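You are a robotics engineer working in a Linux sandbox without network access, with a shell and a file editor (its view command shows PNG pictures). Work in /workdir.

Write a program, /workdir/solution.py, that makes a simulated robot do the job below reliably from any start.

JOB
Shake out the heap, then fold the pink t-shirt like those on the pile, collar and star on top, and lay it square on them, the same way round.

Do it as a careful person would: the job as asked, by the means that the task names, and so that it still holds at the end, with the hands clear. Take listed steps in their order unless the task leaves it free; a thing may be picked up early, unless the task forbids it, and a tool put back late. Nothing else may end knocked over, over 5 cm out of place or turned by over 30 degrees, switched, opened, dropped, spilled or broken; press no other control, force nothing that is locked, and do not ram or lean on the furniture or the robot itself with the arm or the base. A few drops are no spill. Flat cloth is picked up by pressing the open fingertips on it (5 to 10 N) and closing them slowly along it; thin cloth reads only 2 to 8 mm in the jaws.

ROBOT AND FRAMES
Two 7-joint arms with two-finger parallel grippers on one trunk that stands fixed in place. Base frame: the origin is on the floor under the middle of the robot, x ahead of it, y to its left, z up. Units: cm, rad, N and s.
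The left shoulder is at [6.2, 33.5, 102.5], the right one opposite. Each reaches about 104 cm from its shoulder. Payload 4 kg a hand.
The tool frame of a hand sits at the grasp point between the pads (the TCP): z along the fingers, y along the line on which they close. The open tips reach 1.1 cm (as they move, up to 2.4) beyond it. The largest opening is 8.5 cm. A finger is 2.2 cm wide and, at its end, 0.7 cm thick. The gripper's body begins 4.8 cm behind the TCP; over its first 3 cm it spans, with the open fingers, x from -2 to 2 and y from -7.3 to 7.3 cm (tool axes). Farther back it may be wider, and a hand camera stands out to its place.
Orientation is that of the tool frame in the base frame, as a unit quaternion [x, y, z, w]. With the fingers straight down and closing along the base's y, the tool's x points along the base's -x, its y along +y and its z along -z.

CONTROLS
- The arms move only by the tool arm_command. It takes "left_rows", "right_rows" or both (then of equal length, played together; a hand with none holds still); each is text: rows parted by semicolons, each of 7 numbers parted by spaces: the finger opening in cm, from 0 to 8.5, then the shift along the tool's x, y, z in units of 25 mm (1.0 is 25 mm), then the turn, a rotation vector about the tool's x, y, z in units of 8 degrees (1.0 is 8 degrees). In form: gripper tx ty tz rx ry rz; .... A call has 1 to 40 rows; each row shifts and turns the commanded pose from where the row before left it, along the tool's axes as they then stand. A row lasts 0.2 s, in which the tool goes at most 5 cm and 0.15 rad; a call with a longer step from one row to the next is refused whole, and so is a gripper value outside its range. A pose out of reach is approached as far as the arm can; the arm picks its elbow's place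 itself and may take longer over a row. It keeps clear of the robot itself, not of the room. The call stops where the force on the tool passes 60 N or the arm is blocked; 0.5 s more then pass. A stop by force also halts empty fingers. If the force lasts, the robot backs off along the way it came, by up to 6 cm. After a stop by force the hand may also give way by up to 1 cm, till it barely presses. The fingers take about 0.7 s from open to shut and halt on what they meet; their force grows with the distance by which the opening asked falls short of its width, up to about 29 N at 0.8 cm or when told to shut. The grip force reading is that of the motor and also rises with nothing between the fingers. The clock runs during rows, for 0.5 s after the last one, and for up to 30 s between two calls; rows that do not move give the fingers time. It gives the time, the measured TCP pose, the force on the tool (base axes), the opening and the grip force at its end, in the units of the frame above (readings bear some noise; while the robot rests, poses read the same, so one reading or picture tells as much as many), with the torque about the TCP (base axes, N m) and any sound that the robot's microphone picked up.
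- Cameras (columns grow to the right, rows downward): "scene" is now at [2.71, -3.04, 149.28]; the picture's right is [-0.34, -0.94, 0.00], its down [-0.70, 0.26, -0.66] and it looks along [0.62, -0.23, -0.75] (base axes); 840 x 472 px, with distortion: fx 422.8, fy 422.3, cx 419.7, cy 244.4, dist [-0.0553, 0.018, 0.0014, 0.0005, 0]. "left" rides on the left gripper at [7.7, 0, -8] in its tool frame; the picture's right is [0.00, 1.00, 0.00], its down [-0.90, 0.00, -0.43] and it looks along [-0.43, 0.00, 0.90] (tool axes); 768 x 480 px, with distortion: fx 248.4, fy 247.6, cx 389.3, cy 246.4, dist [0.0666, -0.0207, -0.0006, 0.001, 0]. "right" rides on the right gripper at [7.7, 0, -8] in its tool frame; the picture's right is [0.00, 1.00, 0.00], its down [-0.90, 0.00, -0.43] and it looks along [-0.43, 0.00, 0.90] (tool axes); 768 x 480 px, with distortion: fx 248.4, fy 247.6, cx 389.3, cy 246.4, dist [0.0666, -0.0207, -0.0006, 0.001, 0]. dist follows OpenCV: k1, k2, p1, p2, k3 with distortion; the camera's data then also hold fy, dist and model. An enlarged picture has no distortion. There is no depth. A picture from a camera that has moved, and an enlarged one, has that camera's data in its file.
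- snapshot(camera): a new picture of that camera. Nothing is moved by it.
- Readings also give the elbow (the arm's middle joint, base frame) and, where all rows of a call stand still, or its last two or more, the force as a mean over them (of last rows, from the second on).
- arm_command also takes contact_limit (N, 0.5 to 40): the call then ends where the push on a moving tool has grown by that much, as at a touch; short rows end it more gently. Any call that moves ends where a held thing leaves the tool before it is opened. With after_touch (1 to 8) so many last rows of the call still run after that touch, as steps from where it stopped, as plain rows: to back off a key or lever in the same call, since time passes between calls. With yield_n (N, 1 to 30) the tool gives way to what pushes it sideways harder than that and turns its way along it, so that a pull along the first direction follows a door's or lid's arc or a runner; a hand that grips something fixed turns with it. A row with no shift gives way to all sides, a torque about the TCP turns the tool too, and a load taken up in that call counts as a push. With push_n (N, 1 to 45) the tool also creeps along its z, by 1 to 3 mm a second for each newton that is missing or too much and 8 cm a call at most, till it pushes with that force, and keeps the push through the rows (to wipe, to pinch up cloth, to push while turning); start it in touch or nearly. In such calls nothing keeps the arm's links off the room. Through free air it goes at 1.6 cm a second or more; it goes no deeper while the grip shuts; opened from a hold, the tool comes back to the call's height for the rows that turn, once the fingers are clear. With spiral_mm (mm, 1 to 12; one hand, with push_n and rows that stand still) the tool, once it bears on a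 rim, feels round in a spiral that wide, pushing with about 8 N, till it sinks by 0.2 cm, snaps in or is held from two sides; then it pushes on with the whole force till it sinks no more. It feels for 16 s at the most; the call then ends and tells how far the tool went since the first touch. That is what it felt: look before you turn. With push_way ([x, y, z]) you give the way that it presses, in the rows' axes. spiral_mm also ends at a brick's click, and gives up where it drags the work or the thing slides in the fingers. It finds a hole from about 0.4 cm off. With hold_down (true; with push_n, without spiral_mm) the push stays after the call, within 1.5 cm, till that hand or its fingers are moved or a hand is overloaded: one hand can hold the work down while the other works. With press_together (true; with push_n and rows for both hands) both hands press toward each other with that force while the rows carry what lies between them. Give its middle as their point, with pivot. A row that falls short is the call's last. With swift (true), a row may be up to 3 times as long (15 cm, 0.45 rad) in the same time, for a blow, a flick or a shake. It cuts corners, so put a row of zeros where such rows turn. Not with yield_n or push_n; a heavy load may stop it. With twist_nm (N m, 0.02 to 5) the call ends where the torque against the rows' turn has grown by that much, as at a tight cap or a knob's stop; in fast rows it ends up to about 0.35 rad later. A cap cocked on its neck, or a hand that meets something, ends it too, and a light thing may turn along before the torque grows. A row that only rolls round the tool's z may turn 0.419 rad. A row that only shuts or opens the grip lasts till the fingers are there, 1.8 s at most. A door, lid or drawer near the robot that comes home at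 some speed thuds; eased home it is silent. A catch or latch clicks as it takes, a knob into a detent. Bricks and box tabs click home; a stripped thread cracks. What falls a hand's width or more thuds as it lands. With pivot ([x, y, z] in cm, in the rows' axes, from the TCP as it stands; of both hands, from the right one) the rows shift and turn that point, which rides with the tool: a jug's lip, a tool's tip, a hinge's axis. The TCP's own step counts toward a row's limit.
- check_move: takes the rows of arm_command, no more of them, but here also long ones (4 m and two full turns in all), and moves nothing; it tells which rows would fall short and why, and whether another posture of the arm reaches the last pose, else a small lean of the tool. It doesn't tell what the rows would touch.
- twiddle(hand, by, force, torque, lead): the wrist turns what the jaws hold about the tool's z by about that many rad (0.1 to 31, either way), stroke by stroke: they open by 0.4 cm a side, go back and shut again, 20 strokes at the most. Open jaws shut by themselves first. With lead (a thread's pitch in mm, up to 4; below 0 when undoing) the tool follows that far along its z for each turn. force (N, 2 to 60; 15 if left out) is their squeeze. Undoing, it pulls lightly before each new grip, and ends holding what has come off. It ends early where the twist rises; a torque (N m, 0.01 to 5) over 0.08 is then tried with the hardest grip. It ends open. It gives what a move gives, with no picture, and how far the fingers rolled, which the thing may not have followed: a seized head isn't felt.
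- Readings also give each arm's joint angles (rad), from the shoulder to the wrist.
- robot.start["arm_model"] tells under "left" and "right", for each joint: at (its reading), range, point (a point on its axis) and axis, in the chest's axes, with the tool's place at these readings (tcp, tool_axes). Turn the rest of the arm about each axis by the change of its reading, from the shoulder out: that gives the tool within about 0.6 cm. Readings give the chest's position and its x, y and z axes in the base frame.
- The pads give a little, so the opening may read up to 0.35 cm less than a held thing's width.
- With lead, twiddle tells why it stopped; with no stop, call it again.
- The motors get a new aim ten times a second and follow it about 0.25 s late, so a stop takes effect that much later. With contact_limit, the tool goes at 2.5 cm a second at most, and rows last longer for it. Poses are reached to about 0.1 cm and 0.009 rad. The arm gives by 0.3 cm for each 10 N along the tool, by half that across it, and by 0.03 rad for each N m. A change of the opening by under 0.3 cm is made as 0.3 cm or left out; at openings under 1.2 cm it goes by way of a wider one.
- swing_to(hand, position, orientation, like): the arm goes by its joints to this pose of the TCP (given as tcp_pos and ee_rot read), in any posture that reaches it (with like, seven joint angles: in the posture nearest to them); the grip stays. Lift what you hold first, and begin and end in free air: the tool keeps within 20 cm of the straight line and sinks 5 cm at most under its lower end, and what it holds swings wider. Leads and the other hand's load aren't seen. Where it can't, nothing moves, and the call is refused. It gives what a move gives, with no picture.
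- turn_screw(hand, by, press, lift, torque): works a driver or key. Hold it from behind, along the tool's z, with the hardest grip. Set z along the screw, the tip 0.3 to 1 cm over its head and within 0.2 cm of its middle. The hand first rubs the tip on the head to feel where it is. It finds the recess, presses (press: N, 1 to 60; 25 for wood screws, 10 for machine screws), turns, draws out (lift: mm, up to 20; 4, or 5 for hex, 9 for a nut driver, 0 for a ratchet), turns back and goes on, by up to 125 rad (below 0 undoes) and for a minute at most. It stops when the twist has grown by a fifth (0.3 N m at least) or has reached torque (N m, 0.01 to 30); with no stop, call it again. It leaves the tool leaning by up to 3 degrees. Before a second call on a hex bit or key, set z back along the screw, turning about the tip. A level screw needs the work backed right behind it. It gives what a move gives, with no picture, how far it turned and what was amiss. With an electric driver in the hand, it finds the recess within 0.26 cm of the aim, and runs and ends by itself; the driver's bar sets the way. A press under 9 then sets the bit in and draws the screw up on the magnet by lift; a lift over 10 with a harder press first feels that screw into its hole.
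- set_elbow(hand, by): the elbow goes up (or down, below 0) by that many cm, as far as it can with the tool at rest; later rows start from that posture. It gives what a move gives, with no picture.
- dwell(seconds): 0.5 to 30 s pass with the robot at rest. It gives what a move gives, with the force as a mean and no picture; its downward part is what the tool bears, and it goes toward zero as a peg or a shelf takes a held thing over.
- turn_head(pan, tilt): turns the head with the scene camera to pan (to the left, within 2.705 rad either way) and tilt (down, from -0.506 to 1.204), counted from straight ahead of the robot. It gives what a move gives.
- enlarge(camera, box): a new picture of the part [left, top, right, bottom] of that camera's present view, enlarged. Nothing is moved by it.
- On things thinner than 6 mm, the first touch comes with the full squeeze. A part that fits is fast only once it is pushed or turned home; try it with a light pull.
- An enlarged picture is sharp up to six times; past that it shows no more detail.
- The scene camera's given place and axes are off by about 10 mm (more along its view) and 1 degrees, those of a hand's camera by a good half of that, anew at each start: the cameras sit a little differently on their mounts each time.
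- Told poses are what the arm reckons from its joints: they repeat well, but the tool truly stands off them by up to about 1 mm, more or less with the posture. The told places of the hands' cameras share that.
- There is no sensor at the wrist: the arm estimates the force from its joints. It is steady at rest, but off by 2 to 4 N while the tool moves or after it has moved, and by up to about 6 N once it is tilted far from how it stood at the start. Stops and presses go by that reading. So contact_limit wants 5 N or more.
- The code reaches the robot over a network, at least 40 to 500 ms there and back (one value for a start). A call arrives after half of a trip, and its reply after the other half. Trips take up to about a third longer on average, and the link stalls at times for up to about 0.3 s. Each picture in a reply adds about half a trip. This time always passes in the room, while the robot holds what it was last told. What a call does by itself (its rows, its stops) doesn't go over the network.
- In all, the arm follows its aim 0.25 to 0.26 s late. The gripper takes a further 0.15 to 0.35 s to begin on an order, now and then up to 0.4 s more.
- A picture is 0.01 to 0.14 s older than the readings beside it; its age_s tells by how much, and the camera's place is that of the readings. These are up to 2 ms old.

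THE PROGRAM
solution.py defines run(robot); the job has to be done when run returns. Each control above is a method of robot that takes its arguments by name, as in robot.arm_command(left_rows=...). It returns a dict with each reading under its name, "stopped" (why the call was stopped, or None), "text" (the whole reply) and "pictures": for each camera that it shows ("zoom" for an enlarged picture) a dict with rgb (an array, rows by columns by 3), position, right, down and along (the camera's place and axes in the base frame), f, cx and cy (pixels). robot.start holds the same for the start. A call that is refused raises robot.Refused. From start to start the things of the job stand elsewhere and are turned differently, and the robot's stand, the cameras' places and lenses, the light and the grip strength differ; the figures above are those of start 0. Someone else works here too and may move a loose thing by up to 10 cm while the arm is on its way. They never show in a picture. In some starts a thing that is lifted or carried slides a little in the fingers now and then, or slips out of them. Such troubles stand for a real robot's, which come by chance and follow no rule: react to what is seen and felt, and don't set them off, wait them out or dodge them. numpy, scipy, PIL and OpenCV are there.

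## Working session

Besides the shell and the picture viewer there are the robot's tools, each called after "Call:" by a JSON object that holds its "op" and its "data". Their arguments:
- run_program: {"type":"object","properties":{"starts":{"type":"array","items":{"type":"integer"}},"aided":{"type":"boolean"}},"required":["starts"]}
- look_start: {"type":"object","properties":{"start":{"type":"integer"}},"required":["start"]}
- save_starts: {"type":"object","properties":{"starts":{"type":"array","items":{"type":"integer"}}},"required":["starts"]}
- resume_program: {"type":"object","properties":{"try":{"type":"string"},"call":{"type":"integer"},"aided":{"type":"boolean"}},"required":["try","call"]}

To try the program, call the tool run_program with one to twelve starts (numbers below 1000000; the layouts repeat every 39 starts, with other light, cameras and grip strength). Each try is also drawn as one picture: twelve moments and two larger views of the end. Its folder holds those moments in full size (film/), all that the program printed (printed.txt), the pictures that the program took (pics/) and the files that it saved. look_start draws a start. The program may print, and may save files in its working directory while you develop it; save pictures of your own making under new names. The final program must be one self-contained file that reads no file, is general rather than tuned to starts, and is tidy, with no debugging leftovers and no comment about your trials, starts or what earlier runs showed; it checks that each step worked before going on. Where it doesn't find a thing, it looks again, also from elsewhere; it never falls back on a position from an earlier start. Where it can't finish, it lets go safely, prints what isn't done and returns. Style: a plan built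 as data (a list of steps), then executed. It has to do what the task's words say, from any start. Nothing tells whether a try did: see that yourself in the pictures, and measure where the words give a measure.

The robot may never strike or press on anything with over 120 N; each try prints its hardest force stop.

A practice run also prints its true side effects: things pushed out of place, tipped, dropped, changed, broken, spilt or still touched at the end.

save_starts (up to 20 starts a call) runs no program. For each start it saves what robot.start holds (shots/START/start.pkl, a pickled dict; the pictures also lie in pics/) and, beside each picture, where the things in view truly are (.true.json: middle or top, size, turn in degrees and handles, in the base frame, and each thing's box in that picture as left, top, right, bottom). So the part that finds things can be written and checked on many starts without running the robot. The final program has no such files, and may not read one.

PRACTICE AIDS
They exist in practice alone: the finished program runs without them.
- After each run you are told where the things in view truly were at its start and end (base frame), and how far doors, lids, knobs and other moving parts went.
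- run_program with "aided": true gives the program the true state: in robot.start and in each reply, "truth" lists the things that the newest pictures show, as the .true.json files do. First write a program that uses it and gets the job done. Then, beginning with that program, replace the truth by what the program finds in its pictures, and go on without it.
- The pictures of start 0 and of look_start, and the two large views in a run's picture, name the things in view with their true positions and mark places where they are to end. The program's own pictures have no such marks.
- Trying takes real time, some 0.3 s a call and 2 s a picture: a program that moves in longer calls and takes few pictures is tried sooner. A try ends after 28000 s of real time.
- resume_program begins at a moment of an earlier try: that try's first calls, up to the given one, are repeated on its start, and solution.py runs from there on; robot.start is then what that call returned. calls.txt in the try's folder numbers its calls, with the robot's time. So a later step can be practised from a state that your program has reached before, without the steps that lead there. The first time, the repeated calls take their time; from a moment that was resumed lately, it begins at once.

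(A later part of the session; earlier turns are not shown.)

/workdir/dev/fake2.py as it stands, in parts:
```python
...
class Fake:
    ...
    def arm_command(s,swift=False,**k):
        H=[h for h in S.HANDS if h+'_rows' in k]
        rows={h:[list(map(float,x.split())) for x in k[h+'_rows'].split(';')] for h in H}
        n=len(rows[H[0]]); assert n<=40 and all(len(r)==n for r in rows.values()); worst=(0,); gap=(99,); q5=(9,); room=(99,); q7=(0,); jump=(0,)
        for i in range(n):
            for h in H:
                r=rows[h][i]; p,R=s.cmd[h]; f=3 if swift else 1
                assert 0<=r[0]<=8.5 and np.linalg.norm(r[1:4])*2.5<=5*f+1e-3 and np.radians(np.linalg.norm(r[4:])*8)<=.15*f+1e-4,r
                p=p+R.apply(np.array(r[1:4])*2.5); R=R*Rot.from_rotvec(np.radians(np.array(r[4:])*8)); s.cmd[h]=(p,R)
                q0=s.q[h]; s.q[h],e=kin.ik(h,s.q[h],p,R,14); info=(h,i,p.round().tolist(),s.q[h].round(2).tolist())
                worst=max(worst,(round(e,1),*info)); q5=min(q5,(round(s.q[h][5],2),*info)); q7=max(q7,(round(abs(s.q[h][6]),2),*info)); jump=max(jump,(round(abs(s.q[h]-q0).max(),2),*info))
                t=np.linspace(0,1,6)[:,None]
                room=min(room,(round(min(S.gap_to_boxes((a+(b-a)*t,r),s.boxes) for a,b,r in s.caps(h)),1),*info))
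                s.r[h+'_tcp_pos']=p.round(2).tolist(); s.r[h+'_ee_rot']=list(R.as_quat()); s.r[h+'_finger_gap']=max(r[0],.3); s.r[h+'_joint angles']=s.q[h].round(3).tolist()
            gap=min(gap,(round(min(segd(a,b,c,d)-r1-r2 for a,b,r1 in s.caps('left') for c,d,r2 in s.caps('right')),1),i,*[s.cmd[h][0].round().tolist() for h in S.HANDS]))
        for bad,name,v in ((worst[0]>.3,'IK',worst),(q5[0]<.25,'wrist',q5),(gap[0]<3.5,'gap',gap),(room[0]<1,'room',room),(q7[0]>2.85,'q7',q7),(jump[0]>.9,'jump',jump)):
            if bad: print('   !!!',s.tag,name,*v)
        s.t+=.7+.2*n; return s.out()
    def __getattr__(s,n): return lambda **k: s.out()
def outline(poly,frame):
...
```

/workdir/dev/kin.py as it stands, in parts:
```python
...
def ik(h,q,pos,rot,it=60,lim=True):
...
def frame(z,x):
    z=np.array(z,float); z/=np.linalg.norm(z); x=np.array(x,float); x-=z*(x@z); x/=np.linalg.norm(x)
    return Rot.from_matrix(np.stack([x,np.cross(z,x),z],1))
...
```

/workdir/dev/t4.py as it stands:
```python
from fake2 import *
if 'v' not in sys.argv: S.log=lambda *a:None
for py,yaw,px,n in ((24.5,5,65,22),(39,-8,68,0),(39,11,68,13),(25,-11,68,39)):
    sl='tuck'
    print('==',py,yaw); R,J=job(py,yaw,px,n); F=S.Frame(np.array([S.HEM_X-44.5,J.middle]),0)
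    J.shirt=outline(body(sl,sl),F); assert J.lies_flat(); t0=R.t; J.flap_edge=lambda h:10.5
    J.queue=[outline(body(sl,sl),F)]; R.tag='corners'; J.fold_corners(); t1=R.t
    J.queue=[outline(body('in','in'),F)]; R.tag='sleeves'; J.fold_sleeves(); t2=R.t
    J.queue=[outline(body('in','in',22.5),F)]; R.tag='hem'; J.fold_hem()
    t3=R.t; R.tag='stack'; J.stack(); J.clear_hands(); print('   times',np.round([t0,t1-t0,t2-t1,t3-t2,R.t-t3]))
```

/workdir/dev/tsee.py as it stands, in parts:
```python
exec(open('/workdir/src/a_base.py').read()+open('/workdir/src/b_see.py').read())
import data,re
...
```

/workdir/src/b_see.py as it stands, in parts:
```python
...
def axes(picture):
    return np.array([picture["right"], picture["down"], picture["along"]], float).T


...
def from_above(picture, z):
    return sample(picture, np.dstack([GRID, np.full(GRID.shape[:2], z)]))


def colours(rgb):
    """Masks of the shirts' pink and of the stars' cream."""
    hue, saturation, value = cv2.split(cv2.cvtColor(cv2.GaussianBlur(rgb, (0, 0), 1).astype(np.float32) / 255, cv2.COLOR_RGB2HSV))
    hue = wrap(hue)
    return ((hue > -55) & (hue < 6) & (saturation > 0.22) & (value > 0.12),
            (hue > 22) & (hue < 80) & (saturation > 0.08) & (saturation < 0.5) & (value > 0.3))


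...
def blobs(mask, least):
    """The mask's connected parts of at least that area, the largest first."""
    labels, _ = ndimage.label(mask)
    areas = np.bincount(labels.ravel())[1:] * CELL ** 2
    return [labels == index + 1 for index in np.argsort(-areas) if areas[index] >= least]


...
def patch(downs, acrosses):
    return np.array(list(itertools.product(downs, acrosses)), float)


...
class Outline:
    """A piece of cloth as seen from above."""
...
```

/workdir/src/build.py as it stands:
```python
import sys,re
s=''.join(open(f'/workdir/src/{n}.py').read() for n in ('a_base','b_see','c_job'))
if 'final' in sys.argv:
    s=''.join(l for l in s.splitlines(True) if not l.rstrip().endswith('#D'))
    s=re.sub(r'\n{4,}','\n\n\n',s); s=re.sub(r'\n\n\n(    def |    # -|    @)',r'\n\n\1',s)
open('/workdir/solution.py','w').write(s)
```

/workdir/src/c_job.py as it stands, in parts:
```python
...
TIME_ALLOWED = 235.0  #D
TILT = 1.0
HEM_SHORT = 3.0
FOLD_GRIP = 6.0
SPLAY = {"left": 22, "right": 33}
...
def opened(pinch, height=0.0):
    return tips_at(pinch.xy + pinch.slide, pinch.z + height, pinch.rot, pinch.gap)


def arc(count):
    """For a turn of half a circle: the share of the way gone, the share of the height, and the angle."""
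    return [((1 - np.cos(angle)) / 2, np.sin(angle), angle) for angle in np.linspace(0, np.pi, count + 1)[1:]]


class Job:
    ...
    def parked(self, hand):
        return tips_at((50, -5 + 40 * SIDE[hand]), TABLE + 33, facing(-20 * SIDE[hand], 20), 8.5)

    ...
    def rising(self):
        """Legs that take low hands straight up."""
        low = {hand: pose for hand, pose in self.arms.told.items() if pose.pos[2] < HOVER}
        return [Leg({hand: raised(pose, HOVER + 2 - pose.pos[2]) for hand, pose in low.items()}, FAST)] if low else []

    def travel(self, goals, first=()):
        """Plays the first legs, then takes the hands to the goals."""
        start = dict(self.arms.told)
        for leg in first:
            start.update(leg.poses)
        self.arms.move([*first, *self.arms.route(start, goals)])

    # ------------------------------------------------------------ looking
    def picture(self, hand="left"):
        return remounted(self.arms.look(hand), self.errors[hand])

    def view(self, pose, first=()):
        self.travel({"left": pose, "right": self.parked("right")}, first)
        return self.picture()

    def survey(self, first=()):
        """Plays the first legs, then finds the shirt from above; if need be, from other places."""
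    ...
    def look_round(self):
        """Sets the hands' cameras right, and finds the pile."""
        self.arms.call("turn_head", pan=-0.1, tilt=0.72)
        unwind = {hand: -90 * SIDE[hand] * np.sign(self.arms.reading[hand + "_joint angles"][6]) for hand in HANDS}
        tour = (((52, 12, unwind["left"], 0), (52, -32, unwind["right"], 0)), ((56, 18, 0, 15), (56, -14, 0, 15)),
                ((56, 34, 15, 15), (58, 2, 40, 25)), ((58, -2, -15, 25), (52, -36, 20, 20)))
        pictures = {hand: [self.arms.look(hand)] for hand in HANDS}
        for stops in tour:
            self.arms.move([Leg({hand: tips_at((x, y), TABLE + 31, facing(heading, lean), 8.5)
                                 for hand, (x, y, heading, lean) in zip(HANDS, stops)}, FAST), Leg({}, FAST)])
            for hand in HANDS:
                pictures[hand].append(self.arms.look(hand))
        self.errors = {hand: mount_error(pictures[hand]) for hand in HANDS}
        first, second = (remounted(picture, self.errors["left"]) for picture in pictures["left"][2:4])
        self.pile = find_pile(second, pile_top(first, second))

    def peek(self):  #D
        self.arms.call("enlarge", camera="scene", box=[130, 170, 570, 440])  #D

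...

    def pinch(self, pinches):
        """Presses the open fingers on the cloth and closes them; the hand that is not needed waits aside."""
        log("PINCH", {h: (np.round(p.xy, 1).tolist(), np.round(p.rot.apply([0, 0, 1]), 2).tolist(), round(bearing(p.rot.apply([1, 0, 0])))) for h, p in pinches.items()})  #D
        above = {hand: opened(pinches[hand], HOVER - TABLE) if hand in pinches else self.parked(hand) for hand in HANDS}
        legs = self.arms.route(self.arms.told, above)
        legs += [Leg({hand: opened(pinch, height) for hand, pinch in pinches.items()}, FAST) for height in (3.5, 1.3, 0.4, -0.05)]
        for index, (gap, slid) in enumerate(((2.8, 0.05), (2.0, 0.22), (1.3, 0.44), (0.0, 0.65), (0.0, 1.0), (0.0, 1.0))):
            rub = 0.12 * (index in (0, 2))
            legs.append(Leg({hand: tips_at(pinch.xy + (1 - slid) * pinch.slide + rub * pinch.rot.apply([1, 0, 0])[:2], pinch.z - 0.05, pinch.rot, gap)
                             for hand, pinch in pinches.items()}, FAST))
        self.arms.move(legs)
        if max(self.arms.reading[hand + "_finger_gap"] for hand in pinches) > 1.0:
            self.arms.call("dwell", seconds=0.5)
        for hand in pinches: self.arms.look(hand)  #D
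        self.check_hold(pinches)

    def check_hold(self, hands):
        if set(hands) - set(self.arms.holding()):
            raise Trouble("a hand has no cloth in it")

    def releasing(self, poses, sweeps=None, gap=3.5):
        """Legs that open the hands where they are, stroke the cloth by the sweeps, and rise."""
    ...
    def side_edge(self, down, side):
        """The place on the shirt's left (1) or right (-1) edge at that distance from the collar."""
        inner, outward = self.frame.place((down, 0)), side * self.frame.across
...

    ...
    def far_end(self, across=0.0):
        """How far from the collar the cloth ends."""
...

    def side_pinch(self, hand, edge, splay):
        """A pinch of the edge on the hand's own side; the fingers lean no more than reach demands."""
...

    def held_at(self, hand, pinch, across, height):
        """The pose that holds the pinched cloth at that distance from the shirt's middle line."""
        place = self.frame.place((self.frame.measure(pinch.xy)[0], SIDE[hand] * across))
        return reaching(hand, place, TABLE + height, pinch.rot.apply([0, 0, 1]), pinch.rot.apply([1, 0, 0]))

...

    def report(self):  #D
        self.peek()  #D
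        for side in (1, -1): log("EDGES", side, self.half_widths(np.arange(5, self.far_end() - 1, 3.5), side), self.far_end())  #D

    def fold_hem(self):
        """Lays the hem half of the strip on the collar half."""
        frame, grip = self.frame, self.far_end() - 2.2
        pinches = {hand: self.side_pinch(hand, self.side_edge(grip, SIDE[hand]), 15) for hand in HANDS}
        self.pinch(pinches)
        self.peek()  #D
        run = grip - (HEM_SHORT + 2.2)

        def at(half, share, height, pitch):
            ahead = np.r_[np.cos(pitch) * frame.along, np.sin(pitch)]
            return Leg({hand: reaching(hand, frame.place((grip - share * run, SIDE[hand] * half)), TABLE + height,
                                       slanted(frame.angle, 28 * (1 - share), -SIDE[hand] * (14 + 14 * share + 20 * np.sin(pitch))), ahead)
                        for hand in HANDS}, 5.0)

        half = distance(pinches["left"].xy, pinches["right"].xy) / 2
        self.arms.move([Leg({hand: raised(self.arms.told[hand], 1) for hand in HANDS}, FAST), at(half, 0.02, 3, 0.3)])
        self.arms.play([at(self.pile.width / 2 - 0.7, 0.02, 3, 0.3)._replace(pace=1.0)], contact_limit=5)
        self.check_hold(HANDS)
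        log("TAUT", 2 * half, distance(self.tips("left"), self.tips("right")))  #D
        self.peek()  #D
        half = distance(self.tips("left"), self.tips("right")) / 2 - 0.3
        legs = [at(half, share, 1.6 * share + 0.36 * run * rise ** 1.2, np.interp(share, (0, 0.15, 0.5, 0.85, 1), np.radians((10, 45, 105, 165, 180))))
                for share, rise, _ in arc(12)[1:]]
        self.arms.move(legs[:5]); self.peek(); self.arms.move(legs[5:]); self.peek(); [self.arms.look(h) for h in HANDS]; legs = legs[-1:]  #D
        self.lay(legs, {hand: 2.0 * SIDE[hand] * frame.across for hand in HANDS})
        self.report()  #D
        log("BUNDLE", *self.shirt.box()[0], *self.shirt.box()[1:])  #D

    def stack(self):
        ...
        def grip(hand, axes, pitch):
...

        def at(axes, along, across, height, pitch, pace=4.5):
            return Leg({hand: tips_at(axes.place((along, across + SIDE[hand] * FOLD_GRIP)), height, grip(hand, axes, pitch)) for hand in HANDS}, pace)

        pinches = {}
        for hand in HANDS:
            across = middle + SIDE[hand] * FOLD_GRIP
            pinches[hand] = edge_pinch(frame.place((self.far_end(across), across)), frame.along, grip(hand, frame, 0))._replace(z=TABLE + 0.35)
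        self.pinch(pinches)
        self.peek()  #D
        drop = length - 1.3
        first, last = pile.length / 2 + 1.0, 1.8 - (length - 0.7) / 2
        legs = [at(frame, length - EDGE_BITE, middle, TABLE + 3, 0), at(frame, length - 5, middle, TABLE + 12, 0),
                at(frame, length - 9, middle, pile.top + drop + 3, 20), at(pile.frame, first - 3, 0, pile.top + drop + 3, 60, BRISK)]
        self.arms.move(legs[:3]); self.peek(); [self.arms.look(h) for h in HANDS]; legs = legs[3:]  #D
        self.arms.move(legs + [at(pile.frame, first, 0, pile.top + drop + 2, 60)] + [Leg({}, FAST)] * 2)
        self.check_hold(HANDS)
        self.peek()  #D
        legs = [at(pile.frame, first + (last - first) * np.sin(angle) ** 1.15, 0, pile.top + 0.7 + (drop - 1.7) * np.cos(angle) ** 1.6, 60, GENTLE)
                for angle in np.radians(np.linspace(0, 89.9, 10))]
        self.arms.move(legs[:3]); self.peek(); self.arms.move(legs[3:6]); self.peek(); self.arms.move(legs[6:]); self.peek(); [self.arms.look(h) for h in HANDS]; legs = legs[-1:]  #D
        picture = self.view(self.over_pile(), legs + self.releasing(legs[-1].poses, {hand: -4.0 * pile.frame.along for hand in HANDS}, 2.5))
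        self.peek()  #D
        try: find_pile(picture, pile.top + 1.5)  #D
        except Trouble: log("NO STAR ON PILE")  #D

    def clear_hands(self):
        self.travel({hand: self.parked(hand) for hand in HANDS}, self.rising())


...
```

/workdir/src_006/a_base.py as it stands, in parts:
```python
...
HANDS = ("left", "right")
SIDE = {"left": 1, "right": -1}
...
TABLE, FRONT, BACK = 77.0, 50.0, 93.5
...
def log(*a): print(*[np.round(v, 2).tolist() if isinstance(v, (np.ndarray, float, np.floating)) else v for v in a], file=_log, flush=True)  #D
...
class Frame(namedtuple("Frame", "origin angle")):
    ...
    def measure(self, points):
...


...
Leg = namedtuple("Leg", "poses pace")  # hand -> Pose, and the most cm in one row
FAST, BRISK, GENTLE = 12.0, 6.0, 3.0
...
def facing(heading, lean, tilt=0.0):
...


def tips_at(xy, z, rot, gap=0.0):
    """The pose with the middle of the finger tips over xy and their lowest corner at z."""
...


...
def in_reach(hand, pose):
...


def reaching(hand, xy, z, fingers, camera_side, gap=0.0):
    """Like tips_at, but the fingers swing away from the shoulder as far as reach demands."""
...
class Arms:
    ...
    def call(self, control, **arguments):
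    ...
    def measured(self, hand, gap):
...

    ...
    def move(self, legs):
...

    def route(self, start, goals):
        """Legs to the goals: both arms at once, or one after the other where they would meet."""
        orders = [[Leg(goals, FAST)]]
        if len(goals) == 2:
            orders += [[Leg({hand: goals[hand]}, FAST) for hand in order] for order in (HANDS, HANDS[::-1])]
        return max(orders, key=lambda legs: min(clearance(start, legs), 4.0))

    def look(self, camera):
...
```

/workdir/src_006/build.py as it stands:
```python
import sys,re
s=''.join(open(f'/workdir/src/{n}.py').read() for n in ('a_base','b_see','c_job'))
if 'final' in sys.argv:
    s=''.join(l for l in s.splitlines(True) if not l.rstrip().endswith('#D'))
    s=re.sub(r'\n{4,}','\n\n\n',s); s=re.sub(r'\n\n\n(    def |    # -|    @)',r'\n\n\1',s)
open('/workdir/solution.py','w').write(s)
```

```bash
cd /workdir; python - <<'EOF'
p='src/c_job.py'; s=open(p).read()
a=s.index('    def held_at'); b=s.index('    def report')
s=s[:a]+'''    def held_at(self, hand, pinch, across, height, tilt):
        """The pose that holds the pinched cloth at that distance from the shirt's middle line, with the fingers tilted inwards."""
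        place = self.frame.place((self.frame.measure(pinch.xy)[0], SIDE[hand] * across))
        fingers = pinch.rot.apply([0, 0, 1]) - SIDE[hand] * np.tan(np.radians(tilt)) * np.r_[self.frame.across, 0]
        return reaching(hand, place, TABLE + height, fingers, pinch.rot.apply([1, 0, 0]))

    def turning_in(self, hand, pinch, fold, height, tilt):
        """Legs that carry a pinched edge over the fold line, and how far from the middle line they end."""
        radius = SIDE[hand] * self.frame.measure(pinch.xy)[1] - fold
        return [Leg({hand: self.held_at(hand, pinch, fold + radius * (1 - 2 * share), height * share + (0.55 * radius + 0.5) * rise, tilt * share)}, 4.5)
                for share, rise, _ in arc(6)], fold - radius

    def fold_corners(self):
        """Turns the two corners of the hem in, one after the other."""
        pinches = {hand: self.side_pinch(hand, self.side_edge(self.far_end(12 * SIDE[hand]) - 2.0, SIDE[hand]), 4) for hand in HANDS}
        self.pinch(pinches)
        self.peek()  #D
        legs = []
        for hand in HANDS[::-1]:
            legs += self.turning_in(hand, pinches[hand], self.pile.width / 2 - 1.4, 0.7, 14)[0]
            legs += self.releasing(legs[-1].poses, {hand: -1.5 * SIDE[hand] * self.frame.across})
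            legs.append(Leg({hand: opened(pinches[hand], 15)}, FAST))
        self.survey(legs)
        self.report()  #D

    def flap_edge(self, hand):
        """How far from the middle line the side that the hand is turning in is folded."""
        pink, _ = colours(from_above(self.picture(hand), TABLE + 0.7))
        flap = Outline(blobs(pink, 20)[0])
        starts = self.frame.place(patch((13, 15, 17, 19), (3 * SIDE[hand],)))
        return 3 + np.median([flap.edge(start, SIDE[hand] * self.frame.across) for start in starts])

    def fold_sleeves(self):
        """Folds each side of the shirt over its back by the sleeve, till the fold is seen to lie right."""
        downs, acrosses = self.frame.measure(self.shirt.points).T
        fold, legs = self.pile.width / 2 - 0.3, []
        for hand, height in (("right", 1.0), ("left", 1.6)):
            out = np.where(downs < 24, SIDE[hand] * acrosses, 0)
            edge = self.side_edge(downs[out > out.max() - 3].mean(), SIDE[hand])
            edge[1] = min(edge[1], self.pile_edge - 1.5)
            pinch = self.side_pinch(hand, edge, 0)
            self.pinch({hand: pinch}, legs)
            self.peek()  #D
            legs, across = self.turning_in(hand, pinch, fold + 0.5, height, 0)
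            self.arms.move(legs)
            for _ in range(3):
                self.check_hold([hand])
                excess = self.flap_edge(hand) - fold
                log("FLAP", hand, across, excess)  #D
                if excess < 0.3:
                    break
                across -= 2 * min(excess, 2.5)
                self.arms.move([Leg({hand: self.held_at(hand, pinch, across, height + rise, 0)}, GENTLE) for rise in (0.6, 0)])
            self.peek()  #D
            legs = self.releasing({hand: self.arms.told[hand]}, {hand: -2.0 * SIDE[hand] * self.frame.across})
        self.survey(legs)
        self.report()  #D

'''+s[b:]
s=s.replace('''    def travel(self, goals, first=()):
        """Plays the first legs, then takes the hands to the goals."""
        start = dict(self.arms.told)
        for leg in first:
            start.update(leg.poses)
        self.arms.move([*first, *self.arms.route(start, goals)])
''','''    def going(self, goals, first=()):
        """The first legs, then legs that take the hands to the goals."""
        start = dict(self.arms.told)
        for leg in first:
            start.update(leg.poses)
        return [*first, *self.arms.route(start, goals)]
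''')
s=s.replace('''self.travel({"left": pose, "right": self.parked("right")}, first)''','''self.arms.move(self.going({"left": pose, "right": self.parked("right")}, first))''')
s=s.replace('''self.travel({hand: self.parked(hand) for hand in HANDS}, self.rising())''','''self.arms.move(self.going({hand: self.parked(hand) for hand in HANDS}, self.rising()))''')
s=s.replace("def pinch(self, pinches):","def pinch(self, pinches, first=()):").replace("legs = self.arms.route(self.arms.told, above)","legs = self.going(above, first)")
s=s.replace("np.radians((10, 45, 105, 165, 180))","np.radians((10, 45, 105, 158, 168))")
s=s.replace('''            return Leg({hand: tips_at(axes.place((along, across + SIDE[hand] * FOLD_GRIP)), height, grip(hand, axes, pitch)) for hand in HANDS}, pace)
''','''            for pitch in range(pitch, 85, 2):
                poses = {hand: tips_at(axes.place((along, across + SIDE[hand] * FOLD_GRIP)), height, grip(hand, axes, pitch)) for hand in HANDS}
                if all(in_reach(hand, pose) for hand, pose in poses.items()):
                    break
            return Leg(poses, pace)
''')
s=s.replace("first, last = pile.length / 2 + 1.0,","first, last = pile.length / 2 + 0.5,").replace("pile.top + drop + 3, 60, BRISK)","pile.top + drop + 3, 35, BRISK)").replace("pile.top + drop + 2, 60)]","pile.top + drop + 2, 35)]").replace("** 1.6, 60, GENTLE)","** 1.6, 25, GENTLE)")
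s=s.replace("{hand: -4.0 * pile.frame.along for hand in HANDS}, 2.5)","{hand: -2.5 * pile.frame.along for hand in HANDS}, 3.0)")
a=s.index('        unwind = {'); b=s.index('        self.errors = {hand: mount')
s=s[:a]+'''        pictures = {hand: [self.arms.look(hand)] for hand in HANDS}
        for hand in HANDS[::-1]:
            self.arms.swing(hand, tips_at((52, -9 + 29 * SIDE[hand]), TABLE + 31, facing(-45 * SIDE[hand], 0), 8.5), EASY_POSTURE[hand])
        tour = (((56, 18, 0, 15), (56, -14, 0, 15)), ((56, 34, 15, 15), (58, 2, 40, 25)), ((58, -2, -15, 25), (52, -36, 20, 20)))
        for stops in (None, *tour):
            if stops:
                self.arms.move([Leg({hand: tips_at((x, y), TABLE + 31, facing(heading, lean), 8.5)
                                     for hand, (x, y, heading, lean) in zip(HANDS, stops)}, FAST), Leg({}, FAST)])
            for hand in HANDS:
                pictures[hand].append(self.arms.look(hand))
'''+s[b:]
s=s.replace('TILT = 1.0\n','TILT = 1.0\nEASY_POSTURE = {"left": [0.3, 0.45, 0.0, 1.2, 0.0, 1.5, 0.5], "right": [0.0, 0.4, 0.0, 1.25, 0.0, 1.5, 0.7]}\n')
open(p,'w').write(s)
p='src/a_base.py'; s=open(p).read()
s=s.replace('''    def route(self''','''    def swing(self, hand, pose, like):
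        """Takes the hand to the pose by the arm's joints, into a posture like the given one."""
        self.call("swing_to", hand=hand, position=pose.pos.tolist(), orientation=pose.rot.as_quat().tolist(), like=like)
        log("SWING", hand, self.reading[hand + "_joint angles"], self.reading[hand + "_tcp_pos"])  #D
        self.told[hand] = self.measured(hand, self.told[hand].gap)

    def route(self''')
open(p,'w').write(s)
p='dev/fake2.py'; s=open(p).read()
s=s.replace("    def __getattr__","""    def swing_to(s,hand,position,orientation,like):
        R=Rot.from_quat(orientation); s.q[hand],e=kin.ik(hand,like,position,R,100); s.cmd[hand]=(np.array(position),R); s.t+=3
        s.r[hand+'_tcp_pos']=position; s.r[hand+'_ee_rot']=orientation; s.r[hand+'_joint angles']=s.q[hand].round(3).tolist()
        if 'v' in sys.argv: print(hand,s.q[hand].round(2),e)
        return s.out()
    def __getattr__""")
s=s.replace("q0=s.q[h]; s.q[h],e=kin.ik(h,s.q[h],p,R,14);","q0=s.q[h]; q1=q0.copy(); q1[2]*=0.7; s.q[h],e=kin.ik(h,q1,p,R,20);")
open(p,'w').write(s)
EOF
python src/build.py; cd dev; sed -i 's/lambda h:10.5/lambda h:9.9/' t4.py; python t4.py; python t4.py v | head -3; grep -h "joint angles" ../runs/006_start1[28]/log.txt | head -8
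```

```text
== 24.5 5
   !!! hem q7 3.02 right 11 [53.0, -16.0, 81.0] [-0.42, 0.89, -0.7, 1.77, -0.07, 0.58, 3.02]
   !!! hem q7 3.02 right 9 [53.0, -18.0, 93.0] [-0.48, 0.66, -0.72, 1.66, -0.18, 0.89, 3.02]
   !!! stack wrist 0.09 right 5 [55.0, 16.0, 84.0] [0.47, 0.84, -0.33, 1.61, -0.69, 0.09, -1.29]
   !!! stack wrist 0.06 right 7 [53.0, 16.0, 85.0] [0.48, 0.79, -0.34, 1.68, -0.79, 0.06, -1.22]
   times [10. 12. 23. 17. 21.]
== 39 -8
   !!! hem q7 3.02 right 11 [53.0, -12.0, 81.0] [-0.32, 0.88, -0.65, 1.76, -0.14, 0.54, 3.02]
   !!! hem q7 3.02 right 8 [53.0, -14.0, 85.0] [-0.38, 0.8, -0.68, 1.75, -0.15, 0.65, 3.02]
   times [10. 12. 23. 17. 21.]
== 39 11
   !!! hem q7 3.02 right 11 [53.0, -12.0, 81.0] [-0.32, 0.88, -0.65, 1.76, -0.14, 0.54, 3.02]
   !!! hem q7 3.02 right 8 [53.0, -14.0, 85.0] [-0.38, 0.8, -0.68, 1.75, -0.15, 0.65, 3.02]
   !!! stack wrist 0.11 right 9 [79.0, 34.0, 106.0] [0.7, 1.13, -0.05, 0.62, -0.49, 0.11, -1.2]
   !!! stack wrist 0.11 right 0 [79.0, 34.0, 103.0] [0.7, 1.16, -0.07, 0.62, -0.5, 0.11, -1.19]
   times [10. 12. 23. 17. 21.]
== 25 -11
   !!! hem q7 3.02 right 11 [53.0, -16.0, 81.0] [-0.42, 0.89, -0.7, 1.77, -0.07, 0.58, 3.02]
   !!! hem q7 3.02 right 9 [53.0, -18.0, 93.0] [-0.48, 0.66, -0.72, 1.66, -0.18, 0.89, 3.02]
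   !!! stack room 0.3 left 6 [79.0, 30.0, 107.0] [-0.21, 0.77, -0.06, 0.87, -0.59, 1.14, -0.92]
   !!! stack room -0.6 left 1 [80.0, 30.0, 104.0] [-0.17, 0.85, 0.0, 0.75, -0.57, 1.26, -1.0]
   !!! stack wrist 0.06 right 5 [57.0, 20.0, 84.0] [0.82, 0.84, 0.02, 1.54, -0.22, 0.06, -2.22]
   !!! stack wrist 0.05 right 7 [54.0, 20.0, 85.0] [0.89, 0.8, 0.07, 1.59, -0.24, 0.05, -2.26]
   times [10. 12. 23. 17. 21.]
== 24.5 5
#1 t=0 n=0 real=0 
  P 2 snapshot left
left_joint angles: [0.141, 1.297, -0.977, 1.115, 0.501, 0.62, 0.82]
left_joint angles: [0.459, 1.295, 0.194, 0.555, -0.023, 0.712, -0.468]
left_joint angles: [0.3, 1.196, -0.642, 1.073, -0.005, 0.586, 1.08]
left_joint angles: [0.037, 1.025, -0.728, 1.332, -0.019, 0.609, 1.171]
left_joint angles: [-0.138, 1.096, -0.768, 1.459, 0.012, 0.531, 1.312]
left_joint angles: [0.443, 1.274, 0.538, 0.604, -0.483, 0.852, -0.171]
left_joint angles: [0.468, 1.225, 0.508, 0.66, -0.569, 0.787, -0.113]
left_joint angles: [0.463, 1.265, 0.459, 0.632, -0.597, 0.754, -0.089]Traceback (most recent call last):
  File "/workdir/dev/t4.py", line 5, in <module>
    print('==',py,yaw); R,J=job(py,yaw,px,n); F=S.Frame(np.array([S.HEM_X-44.5,J.middle]),0)
                            ~~~^^^^^^^^^^^^^
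  File "/workdir/dev/fake2.py", line 53, in job
    J.look_round(); return R,J
    ~~~~~~~~~~~~^^
  File "/workdir/solution.py", line 631, in look_round
    self.arms.swing(hand, tips_at((52, -9 + 29 * SIDE[hand]), TABLE + 31, facing(-45 * SIDE[hand], 0), 8.5), EASY_POSTURE[hand])
    ~~~~~~~~~~~~~~~^^^^^^^^^^^^^^^^^^^^^^^^^^^^^^^^^^^^^^^^^^^^^^^^^^^^^^^^^^^^^^^^^^^^^^^^^^^^^^^^^^^^^^^^^^^^^^^^^^^^^^^^^^^^^
  File "/workdir/solution.py", line 250, in swing
    self.call("swing_to", hand=hand, position=pose.pos.tolist(), orientation=pose.rot.as_quat().tolist(), like=like)
    ~~~~~~~~~^^^^^^^^^^^^^^^^^^^^^^^^^^^^^^^^^^^^^^^^^^^^^^^^^^^^^^^^^^^^^^^^^^^^^^^^^^^^^^^^^^^^^^^^^^^^^^^^^^^^^^^
  File "/workdir/solution.py", line 198, in call
    if control not in ("snapshot", "enlarge"): log(f"#{self.count} t={reply.get('time_s')} n={next((len(v.split(';')) for k, v in arguments.items() if 'rows' in k), 0)} real={time.time() - began:.0f} {(reply.get('stopped') or '')[:70]}", *(f"{h[0]}:{reply.get(h + '_tcp_pos')} g{reply.get(h + '_finger_gap')} F{reply.get(h + '_contact_force')} q{reply.get(h + '_joint angles')[5:]}" for h in HANDS if h + "_rows" in arguments))  #D
                                               ~~~^^^^^^^^^^^^^^^^^^^^^^^^^^^^^^^^^^^^^^^^^^^^^^^^^^^^^^^^^^^^^^^^^^^^^^^^^^^^^^^^^^^^^^^^^^^^^^^^^^^^^^^^^^^^^^^^^^^^^^^^^^^^^^^^^^^^^^^^^^^^^^^^^^^^^^^^^^^^^^^^^^^^^^^^^^^^^^^^^^^^^^^^^^^^^^^^^^^^^^^^^^^^^^^^^^^^^^^^^^^^^^^^^^^^^^^^^^^^^^^^^^^^^^^^^^^^^^^^^^^^^^^^^^^^^^^^^^^^^^^^^^^^^^^^^^^^^^^^^^^^^^^^^^^^^^^^^^^^^^^^^^^^^^^^^^^^^^^^^^^^^^^^^^^^^^^^^^^^^^^^^^^^^^^^^^^^^^^^^
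  File "/workdir/solution.py", line 27, in log
    def log(*a): print(*[np.round(v, 2).tolist() if isinstance(v, (np.ndarray, float, np.floating)) else v for v in a], file=_log, flush=True)  #D
                 ~~~~~^^^^^^^^^^^^^^^^^^^^^^^^^^^^^^^^^^^^^^^^^^^^^^^^^^^^^^^^^^^^^^^^^^^^^^^^^^^^^^^^^^^^^^^^^^^^^^^^^^^^^^^^^^^^^^^^^^^^^^^^
BrokenPipeError: [Errno 32] Broken pipe
Exception ignored on flushing sys.stdout:
BrokenPipeError: [Errno 32] Broken pipe
```

```bash
cd /workdir; sed -i 's/q1\[2\]\*=0.7/q1[4]*=0.6/' dev/fake2.py; sed -i 's/np.radians((10, 45, 105, 158, 168))/np.radians((10, 45, 100, 148, 158))/; s/first, last = pile.length \/ 2 + 0.5,/first, last = min(pile.length \/ 2 + 0.5, MIRROR[0][0] - 5.0 - pile.frame.origin[0]),/' src/c_job.py; python src/build.py; cd dev; python t4.py;  python t4.py v 2>/dev/null| grep -E "^(left|right) " | head -2; cd ..; sed -n 53,58p runs/006_start14/calls.txt
```

```text
== 24.5 5
   !!! hem q7 2.86 right 8 [53.0, -18.0, 85.0] [-0.58, 0.9, -0.86, 1.75, 0.02, 0.68, 2.86]
   !!! stack wrist 0.07 right 5 [55.0, 16.0, 84.0] [0.42, 0.86, -0.42, 1.61, 0.01, 0.07, -1.95]
   !!! stack wrist 0.04 right 7 [53.0, 16.0, 85.0] [0.44, 0.8, -0.4, 1.68, -0.01, 0.04, -1.97]
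   times [10. 12. 23. 17. 21.]
== 39 -8
   times [10. 12. 23. 17. 21.]
== 39 11
   !!! stack wrist -0.02 left 8 [75.0, 47.0, 106.0] [-1.11, 0.84, -1.12, 1.7, -0.01, -0.02, -0.92]
   !!! stack wrist -0.04 left 0 [75.0, 47.0, 104.0] [-1.09, 0.87, -1.08, 1.71, 0.0, -0.04, -0.92]
   times [10. 12. 23. 17. 21.]
== 25 -11
   !!! hem q7 2.86 right 8 [53.0, -18.0, 85.0] [-0.58, 0.9, -0.86, 1.75, 0.02, 0.68, 2.86]
   !!! stack room 0.2 left 1 [78.0, 30.0, 104.0] [-0.35, 0.93, -0.62, 0.67, 0.02, 1.3, -1.27]
   !!! stack wrist 0.06 right 5 [57.0, 20.0, 84.0] [0.81, 0.84, 0.0, 1.54, -0.0, 0.06, -2.44]
   !!! stack wrist 0.05 right 7 [54.0, 20.0, 85.0] [0.88, 0.8, 0.05, 1.59, -0.02, 0.05, -2.47]
   times [10. 12. 23. 17. 21.]
right [-0.11  0.36  0.    1.27 -0.    1.51  0.9 ] 0.003448936481631877
left [ 0.28  0.4   0.01  1.21 -0.    1.53  0.51] 0.00042110926910244814
53 112.2 s snapshot
54 119.5 s arm_command
55 119.7 s snapshot
56 120.0 s snapshot
57 124.8 s arm_command
58 125.0 s snapshot
```

```bash
cd /workdir; sed -i 's/\*\* 1.6, 25, GENTLE)/** 1.6, 15, GENTLE)/' src/c_job.py; python src/build.py; cd dev; python t4.py
```

```text
== 24.5 5
   !!! hem q7 2.86 right 8 [53.0, -18.0, 85.0] [-0.58, 0.9, -0.86, 1.75, 0.02, 0.68, 2.86]
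   times [10. 12. 23. 17. 21.]
== 39 -8
   times [10. 12. 23. 17. 21.]
== 39 11
   !!! stack wrist -0.02 left 8 [75.0, 47.0, 106.0] [-1.11, 0.84, -1.12, 1.7, -0.01, -0.02, -0.92]
   !!! stack wrist -0.04 left 0 [75.0, 47.0, 104.0] [-1.09, 0.87, -1.08, 1.71, 0.0, -0.04, -0.92]
   times [10. 12. 23. 17. 21.]
== 25 -11
   !!! hem q7 2.86 right 8 [53.0, -18.0, 85.0] [-0.58, 0.9, -0.86, 1.75, 0.02, 0.68, 2.86]
   !!! stack room 0.2 left 1 [78.0, 30.0, 104.0] [-0.35, 0.93, -0.62, 0.67, 0.02, 1.3, -1.27]
   !!! stack wrist 0.23 right 7 [54.0, 20.0, 85.0] [0.66, 0.83, -0.2, 1.48, -0.01, 0.23, -2.43]
   times [10. 12. 23. 17. 21.]
```

Call:
{"op": "resume_program", "data": {"try": "006_start14", "call": 56, "aided": true}}

```text
start 14: the program ran to its end; ended at 215 s after 70 calls; force stops 0; side effects: wj tee is still touched; picture: runs/007_start14/film.png
truly, at the start (base frame, cm): pink t-shirt middle [62.1, -25.6, 79.8], its own corners (two of the hem, then the upper outer ends) [[57.7, -20.7, 77.2], [55.5, -29.6, 77.2], [56.6, -33.5, 77.1], [62.7, -16.3, 77.1]], the middle of its top edge [69.4, -32.7, 77.2], 20% lying open; dust extractor switch middle [73.1, -54.0, 79.9], turned to -18.0 degrees (shut -18.0, open 18.0); green towel middle [66.1, -65.9, 79.7], its own corners [[68.4, -59.2, 77.3], [55.0, -66.3, 77.3], [56.1, -64.7, 81.3], [81.4, -66.7, 80.4]], 23% lying open
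truly, at the end (base frame, cm): pink t-shirt middle [61.7, -3.1, 78.4], its own corners (two of the hem, then the upper outer ends) [[55.1, 1.9, 78.8], [51.1, -13.1, 77.2], [59.4, -2.8, 77.5], [59.1, -4.9, 79.6]], the middle of its top edge [51.4, -2.2, 77.2], 28% lying open; folded pink t-shirt middle [67.3, 32.1, 80.1], turned -86.0 degrees; folded pink t-shirt middle [67.3, 32.6, 78.0], turned -89.0 degrees; painted swatch middle [99.2, -3.5, 77.7], turned -90.0 degrees; dull acrylic swatch middle [99.2, -12.5, 77.7], turned -90.0 degrees; remover dispenser middle [99.2, 14.5, 81.7], turned -90.0 degrees; shine block middle [98.2, -20.5, 78.3], turned -86.0 degrees; dust extractor drawer middle [81.1, -40.5, 78.9], slid to -0.0 (shut 0.0, open 16.0); dust filter middle [82.2, -40.5, 79.8], turned -90.0 degrees; worn gel swatch middle [84.2, -40.5, 84.7], turned -90.0 degrees; dust extractor middle [84.2, -43.5, 80.7], turned -90.0 degrees; nail cupboard right door middle [53.5, 11.1, 41.1], turned to 0.0 degrees (shut 0.0, open 100.0); dust extractor switch middle [73.1, -54.0, 79.9], turned to -18.0 degrees (shut -18.0, open 18.0); make-up mirror cord middle [99.5, 35.7, 78.8]; make-up mirror middle [88.2, 40.5, 99.5], turned -90.0 degrees
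truly, parts that move: dust extractor switch turns from -18 (shut) to 18 (open) degrees: -18 at the start, -18 to -18 on the way, -18 at the end; dust extractor drawer slides from 0 (shut) to 160 (open) mm: -0 at the start, -0 to -0 on the way, -0 at the end; make-up mirror switch turns from -18 (shut) to 18 (open) degrees: -18 at the start, -18 to -18 on the way, -18 at the end; nail cupboard right door turns from 0 (shut) to 100 (open) degrees: 0 at the start, 0 to 0 on the way, 0 at the end
Not done: lay it on the pile; take the hands away
```

```bash
cd /workdir; ls runs/007_start14 runs/007_start14/pics | head -12; grep -E '^(STEP|PINCH|FL|FRAME|EDGES|BUNDLE|STACK|TROUBLE|TAUT|SWING|mount|pile|#|   MISSED|   TW)' runs/007_start14/log.txt | cut -c1-220
```

```text
runs/007_start14:
calls.txt
film
film.png
log.txt
pics
printed.txt
solution.py

runs/007_start14/pics:
073_scene.json
073_scene.png
#1 t=121.3 n=0 real=1 
#4 t=124.0 n=0 real=2 
SWING right [-0.164, 0.365, -0.082, 1.267, 0.028, 1.508, 0.867] [52.08, -37.97, 109.02]
#5 t=127.7 n=0 real=3 
SWING left [0.26, 0.401, -0.024, 1.211, 0.014, 1.531, 0.501] [52.01, 19.99, 108.96]
#8 t=131.1 n=4 real=2  l:[55.72, 17.95, 109.32] g8.49 F[1.1, 0.4, -0.6] q[1.229, -0.168] r:[55.53, -14.09, 109.25] g8.49 F[0.2, -1.0, -1.0] q[1.269, -0.159]
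#11 t=133.2 n=3 real=1  l:[55.78, 33.94, 109.26] g8.49 F[-0.1, -0.9, -1.7] q[1.204, -0.098] r:[57.43, 1.71, 109.32] g8.49 F[-0.9, -2.4, 0.8] q[1.082, 0.368]
#14 t=136.3 n=5 real=2  l:[57.58, -1.93, 109.49] g8.49 F[0.7, -0.8, -1.2] q[1.089, -0.264] r:[51.58, -36.13, 109.39] g8.49 F[0.0, -2.5, -1.8] q[1.126, 0.738]
mount [-0.4, 0.2, 0.05, 0.1, 0.04, -1.35] 2300 2126
mount [-0.49, 0.1, -0.57, 0.46, -0.85, -0.55] 946 807
pile [66.73, 32.02] 3.65 22.1 18.6 80.49 star [-2.43, 0.03] 42.62
#17 t=139.4 n=1 real=2  l:[57.6, -3.83, 116.46] g8.49 F[1.9, 0.5, -0.5] q[1.34, -0.288] r:[49.58, -45.14, 111.41] g8.49 F[1.6, 0.1, -0.9] q[1.272, 1.019]
FLAT? 0.58 [91.38, -4.34] -3.75 top 1.8 sleeves -20.94 20.11 covered 2.61 star False
FRAME [48.22, -2.87] -1.95 43.18
STEP turn the hem's corners in 139.4
PINCH {'left': ([90.8, 8.6], [0.55, -0.07, -0.83], -5), 'right': ([89.5, -16.4], [0.44, 0.03, -0.9], 2)}
#20 t=144.9 n=15 real=15  l:[89.46, 8.61, 79.76] g0.23 F[1.5, 1.8, 2.3] q[0.682, -0.112] r:[88.33, -16.42, 79.8] g0.28 F[1.9, -3.8, 2.2] q[0.951, 0.065]
#24 t=156.2 n=38 real=44  l:[57.74, -3.74, 116.43] g8.51 F[0.4, 0.2, -0.6] q[1.335, -0.293] r:[49.67, -45.1, 111.39] g8.51 F[0.8, -1.2, 0.3] q[1.271, 1.012]
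EDGES 1 [11.3, 16.9, 20.6, 18.8, 16.9, 13.8, 12.3, 11.1, 9.9, 9.5, 9.4] 44.0
EDGES -1 [11.2, 17.4, 19.2, 18.3, 16.2, 13.8, 12.7, 11.6, 9.9, 9.3, 8.7] 44.0
STEP fold the sleeves and sides in 156.2
PINCH {'right': ([60.4, -20.1], [0.0, 0.02, -1.0], -2)}
#28 t=161.8 n=14 real=21  l:[49.72, 35.19, 111.36] g8.51 F[1.7, 0.4, -0.3] q[1.154, 0.634] r:[60.37, -20.25, 79.84] g0.28 F[-0.1, -4.2, 8.3] q[1.019, 0.229]
#31 t=164.5 n=6 real=14  r:[60.66, -5.53, 80.43] g0.28 F[-0.7, -3.3, 1.5] q[1.168, -0.077]
FLAP right 2.2 1.55
#33 t=166.1 n=3 real=25  r:[60.76, -2.39, 80.38] g0.28 F[0.1, -2.0, 3.4] q[1.203, -0.148]
FLAP right -0.9 -0.35
PINCH {'left': ([61.7, 14.6], [-0.0, -0.02, -1.0], -2)}
#36 t=172.7 n=24 real=92  l:[61.84, 14.6, 79.76] g0.37 F[1.9, 4.4, 7.1] q[1.026, 0.08] r:[49.66, -45.13, 111.38] g8.51 F[-0.5, -0.2, -0.1] q[1.283, 1.028]
#39 t=175.3 n=6 real=51  l:[61.07, -2.31, 81.11] g0.37 F[0.4, -0.1, 2.6] q[1.229, -0.264]
FLAP left 1.1 1.45
#41 t=176.8 n=2 real=23  l:[61.0, -5.24, 81.2] g0.37 F[0.4, -0.6, 0.0] q[1.279, -0.328]
FLAP left -1.8 -0.05
#44 t=181.3 n=12 real=50  l:[57.6, -3.87, 116.48] g8.49 F[1.0, -0.5, 0.4] q[1.347, -0.232] r:[49.67, -45.2, 111.34] g8.51 F[-0.1, -0.6, -1.1] q[1.285, 1.031]
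EDGES 1 [8.7, 9.1, 9.5, 9.6, 9.7, 9.6, 9.7, 9.8, 10.2, 10.0, 9.4] 43.4
EDGES -1 [5.9, 6.8, 7.4, 8.0, 8.7, 9.2, 9.7, 9.6, 9.7, 9.1, 8.9] 43.4
STEP fold the hem to the collar 181.3
PINCH {'left': ([89.0, 2.7], [0.53, -0.18, -0.83], -16), 'right': ([88.6, -10.7], [0.45, 0.12, -0.88], 13)}
#48 t=186.4 n=15 real=44  l:[87.95, 3.07, 79.88] g0.21 F[2.1, 3.6, 4.7] q[0.691, 0.154] r:[87.42, -11.04, 80.0] g0.48 F[1.6, -5.2, 4.9] q[0.881, 0.281]
#52 t=189.6 n=4 real=49  l:[87.73, 3.11, 82.7] g0.21 F[0.4, -0.7, -1.9] q[0.785, 0.063] r:[87.15, -11.63, 82.55] g0.48 F[-0.5, -1.4, 1.4] q[0.892, 0.239]
#53 t=191.0 n=2 real=22  l:[87.86, 4.99, 82.67] g0.21 F[0.7, -1.5, 0.0] q[0.827, 0.075] r:[87.05, -13.48, 82.57] g0.48 F[-0.4, 0.0, 0.0] q[0.894, 0.291]
TAUT 13.46 17.18
#55 t=194.4 n=12 real=42  l:[71.34, 6.15, 93.44] g0.21 F[1.4, 0.1, -0.6] q[0.939, 1.782] r:[70.4, -13.44, 93.29] g0.44 F[1.2, 0.4, -0.8] q[1.093, 2.054]
#57 t=197.8 n=12 real=36  l:[53.65, 6.51, 81.2] g0.21 F[0.8, -0.2, -1.1] q[0.546, 2.735] r:[52.78, -12.82, 81.07] g0.44 F[1.3, -0.2, 0.9] q[0.532, 3.005]
#61 t=205.4 n=17 real=29  l:[57.53, -3.82, 116.44] g8.51 F[0.0, -0.1, -0.5] q[1.372, -0.138] r:[49.66, -45.18, 111.34] g8.49 F[0.4, -0.1, -1.1] q[1.232, 0.899]
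EDGES 1 [9.5, 11.1, 12.0, 11.6, 10.7] 23.0
EDGES -1 [10.5, 10.9, 11.2, 11.0, 11.2] 23.0
BUNDLE [60.72, -3.16] -2.92 20.7 22.3
STEP lay it on the pile 205.4
#65 t=208.7 n=4 real=5  l:[63.53, 31.9, 107.65] g8.51 F[1.6, -0.1, -0.1] q[1.318, 0.337] r:[49.63, -45.24, 111.33] g8.49 F[0.2, -0.6, -0.7] q[1.232, 0.902]
pile [66.86, 32.05] 3.64 21.9 18.6 80.49 star [-2.78, 0.14] 42.88
PINCH {'left': ([69.4, 2.7], [-0.01, -0.37, -0.93], 88), 'right': ([67.9, -9.3], [0.02, 0.54, -0.84], -92)}
#67 t=214.1 n=16 real=35  l:[69.51, 3.24, 80.38] g0.07 F[2.9, 0.8, 3.9] q[1.363, -1.361] r:[67.8, -10.64, 80.43] g0.55 F[4.2, -1.4, 9.2] q[1.115, -1.162]
TROUBLE lay it on the pile a hand has no cloth in it
```

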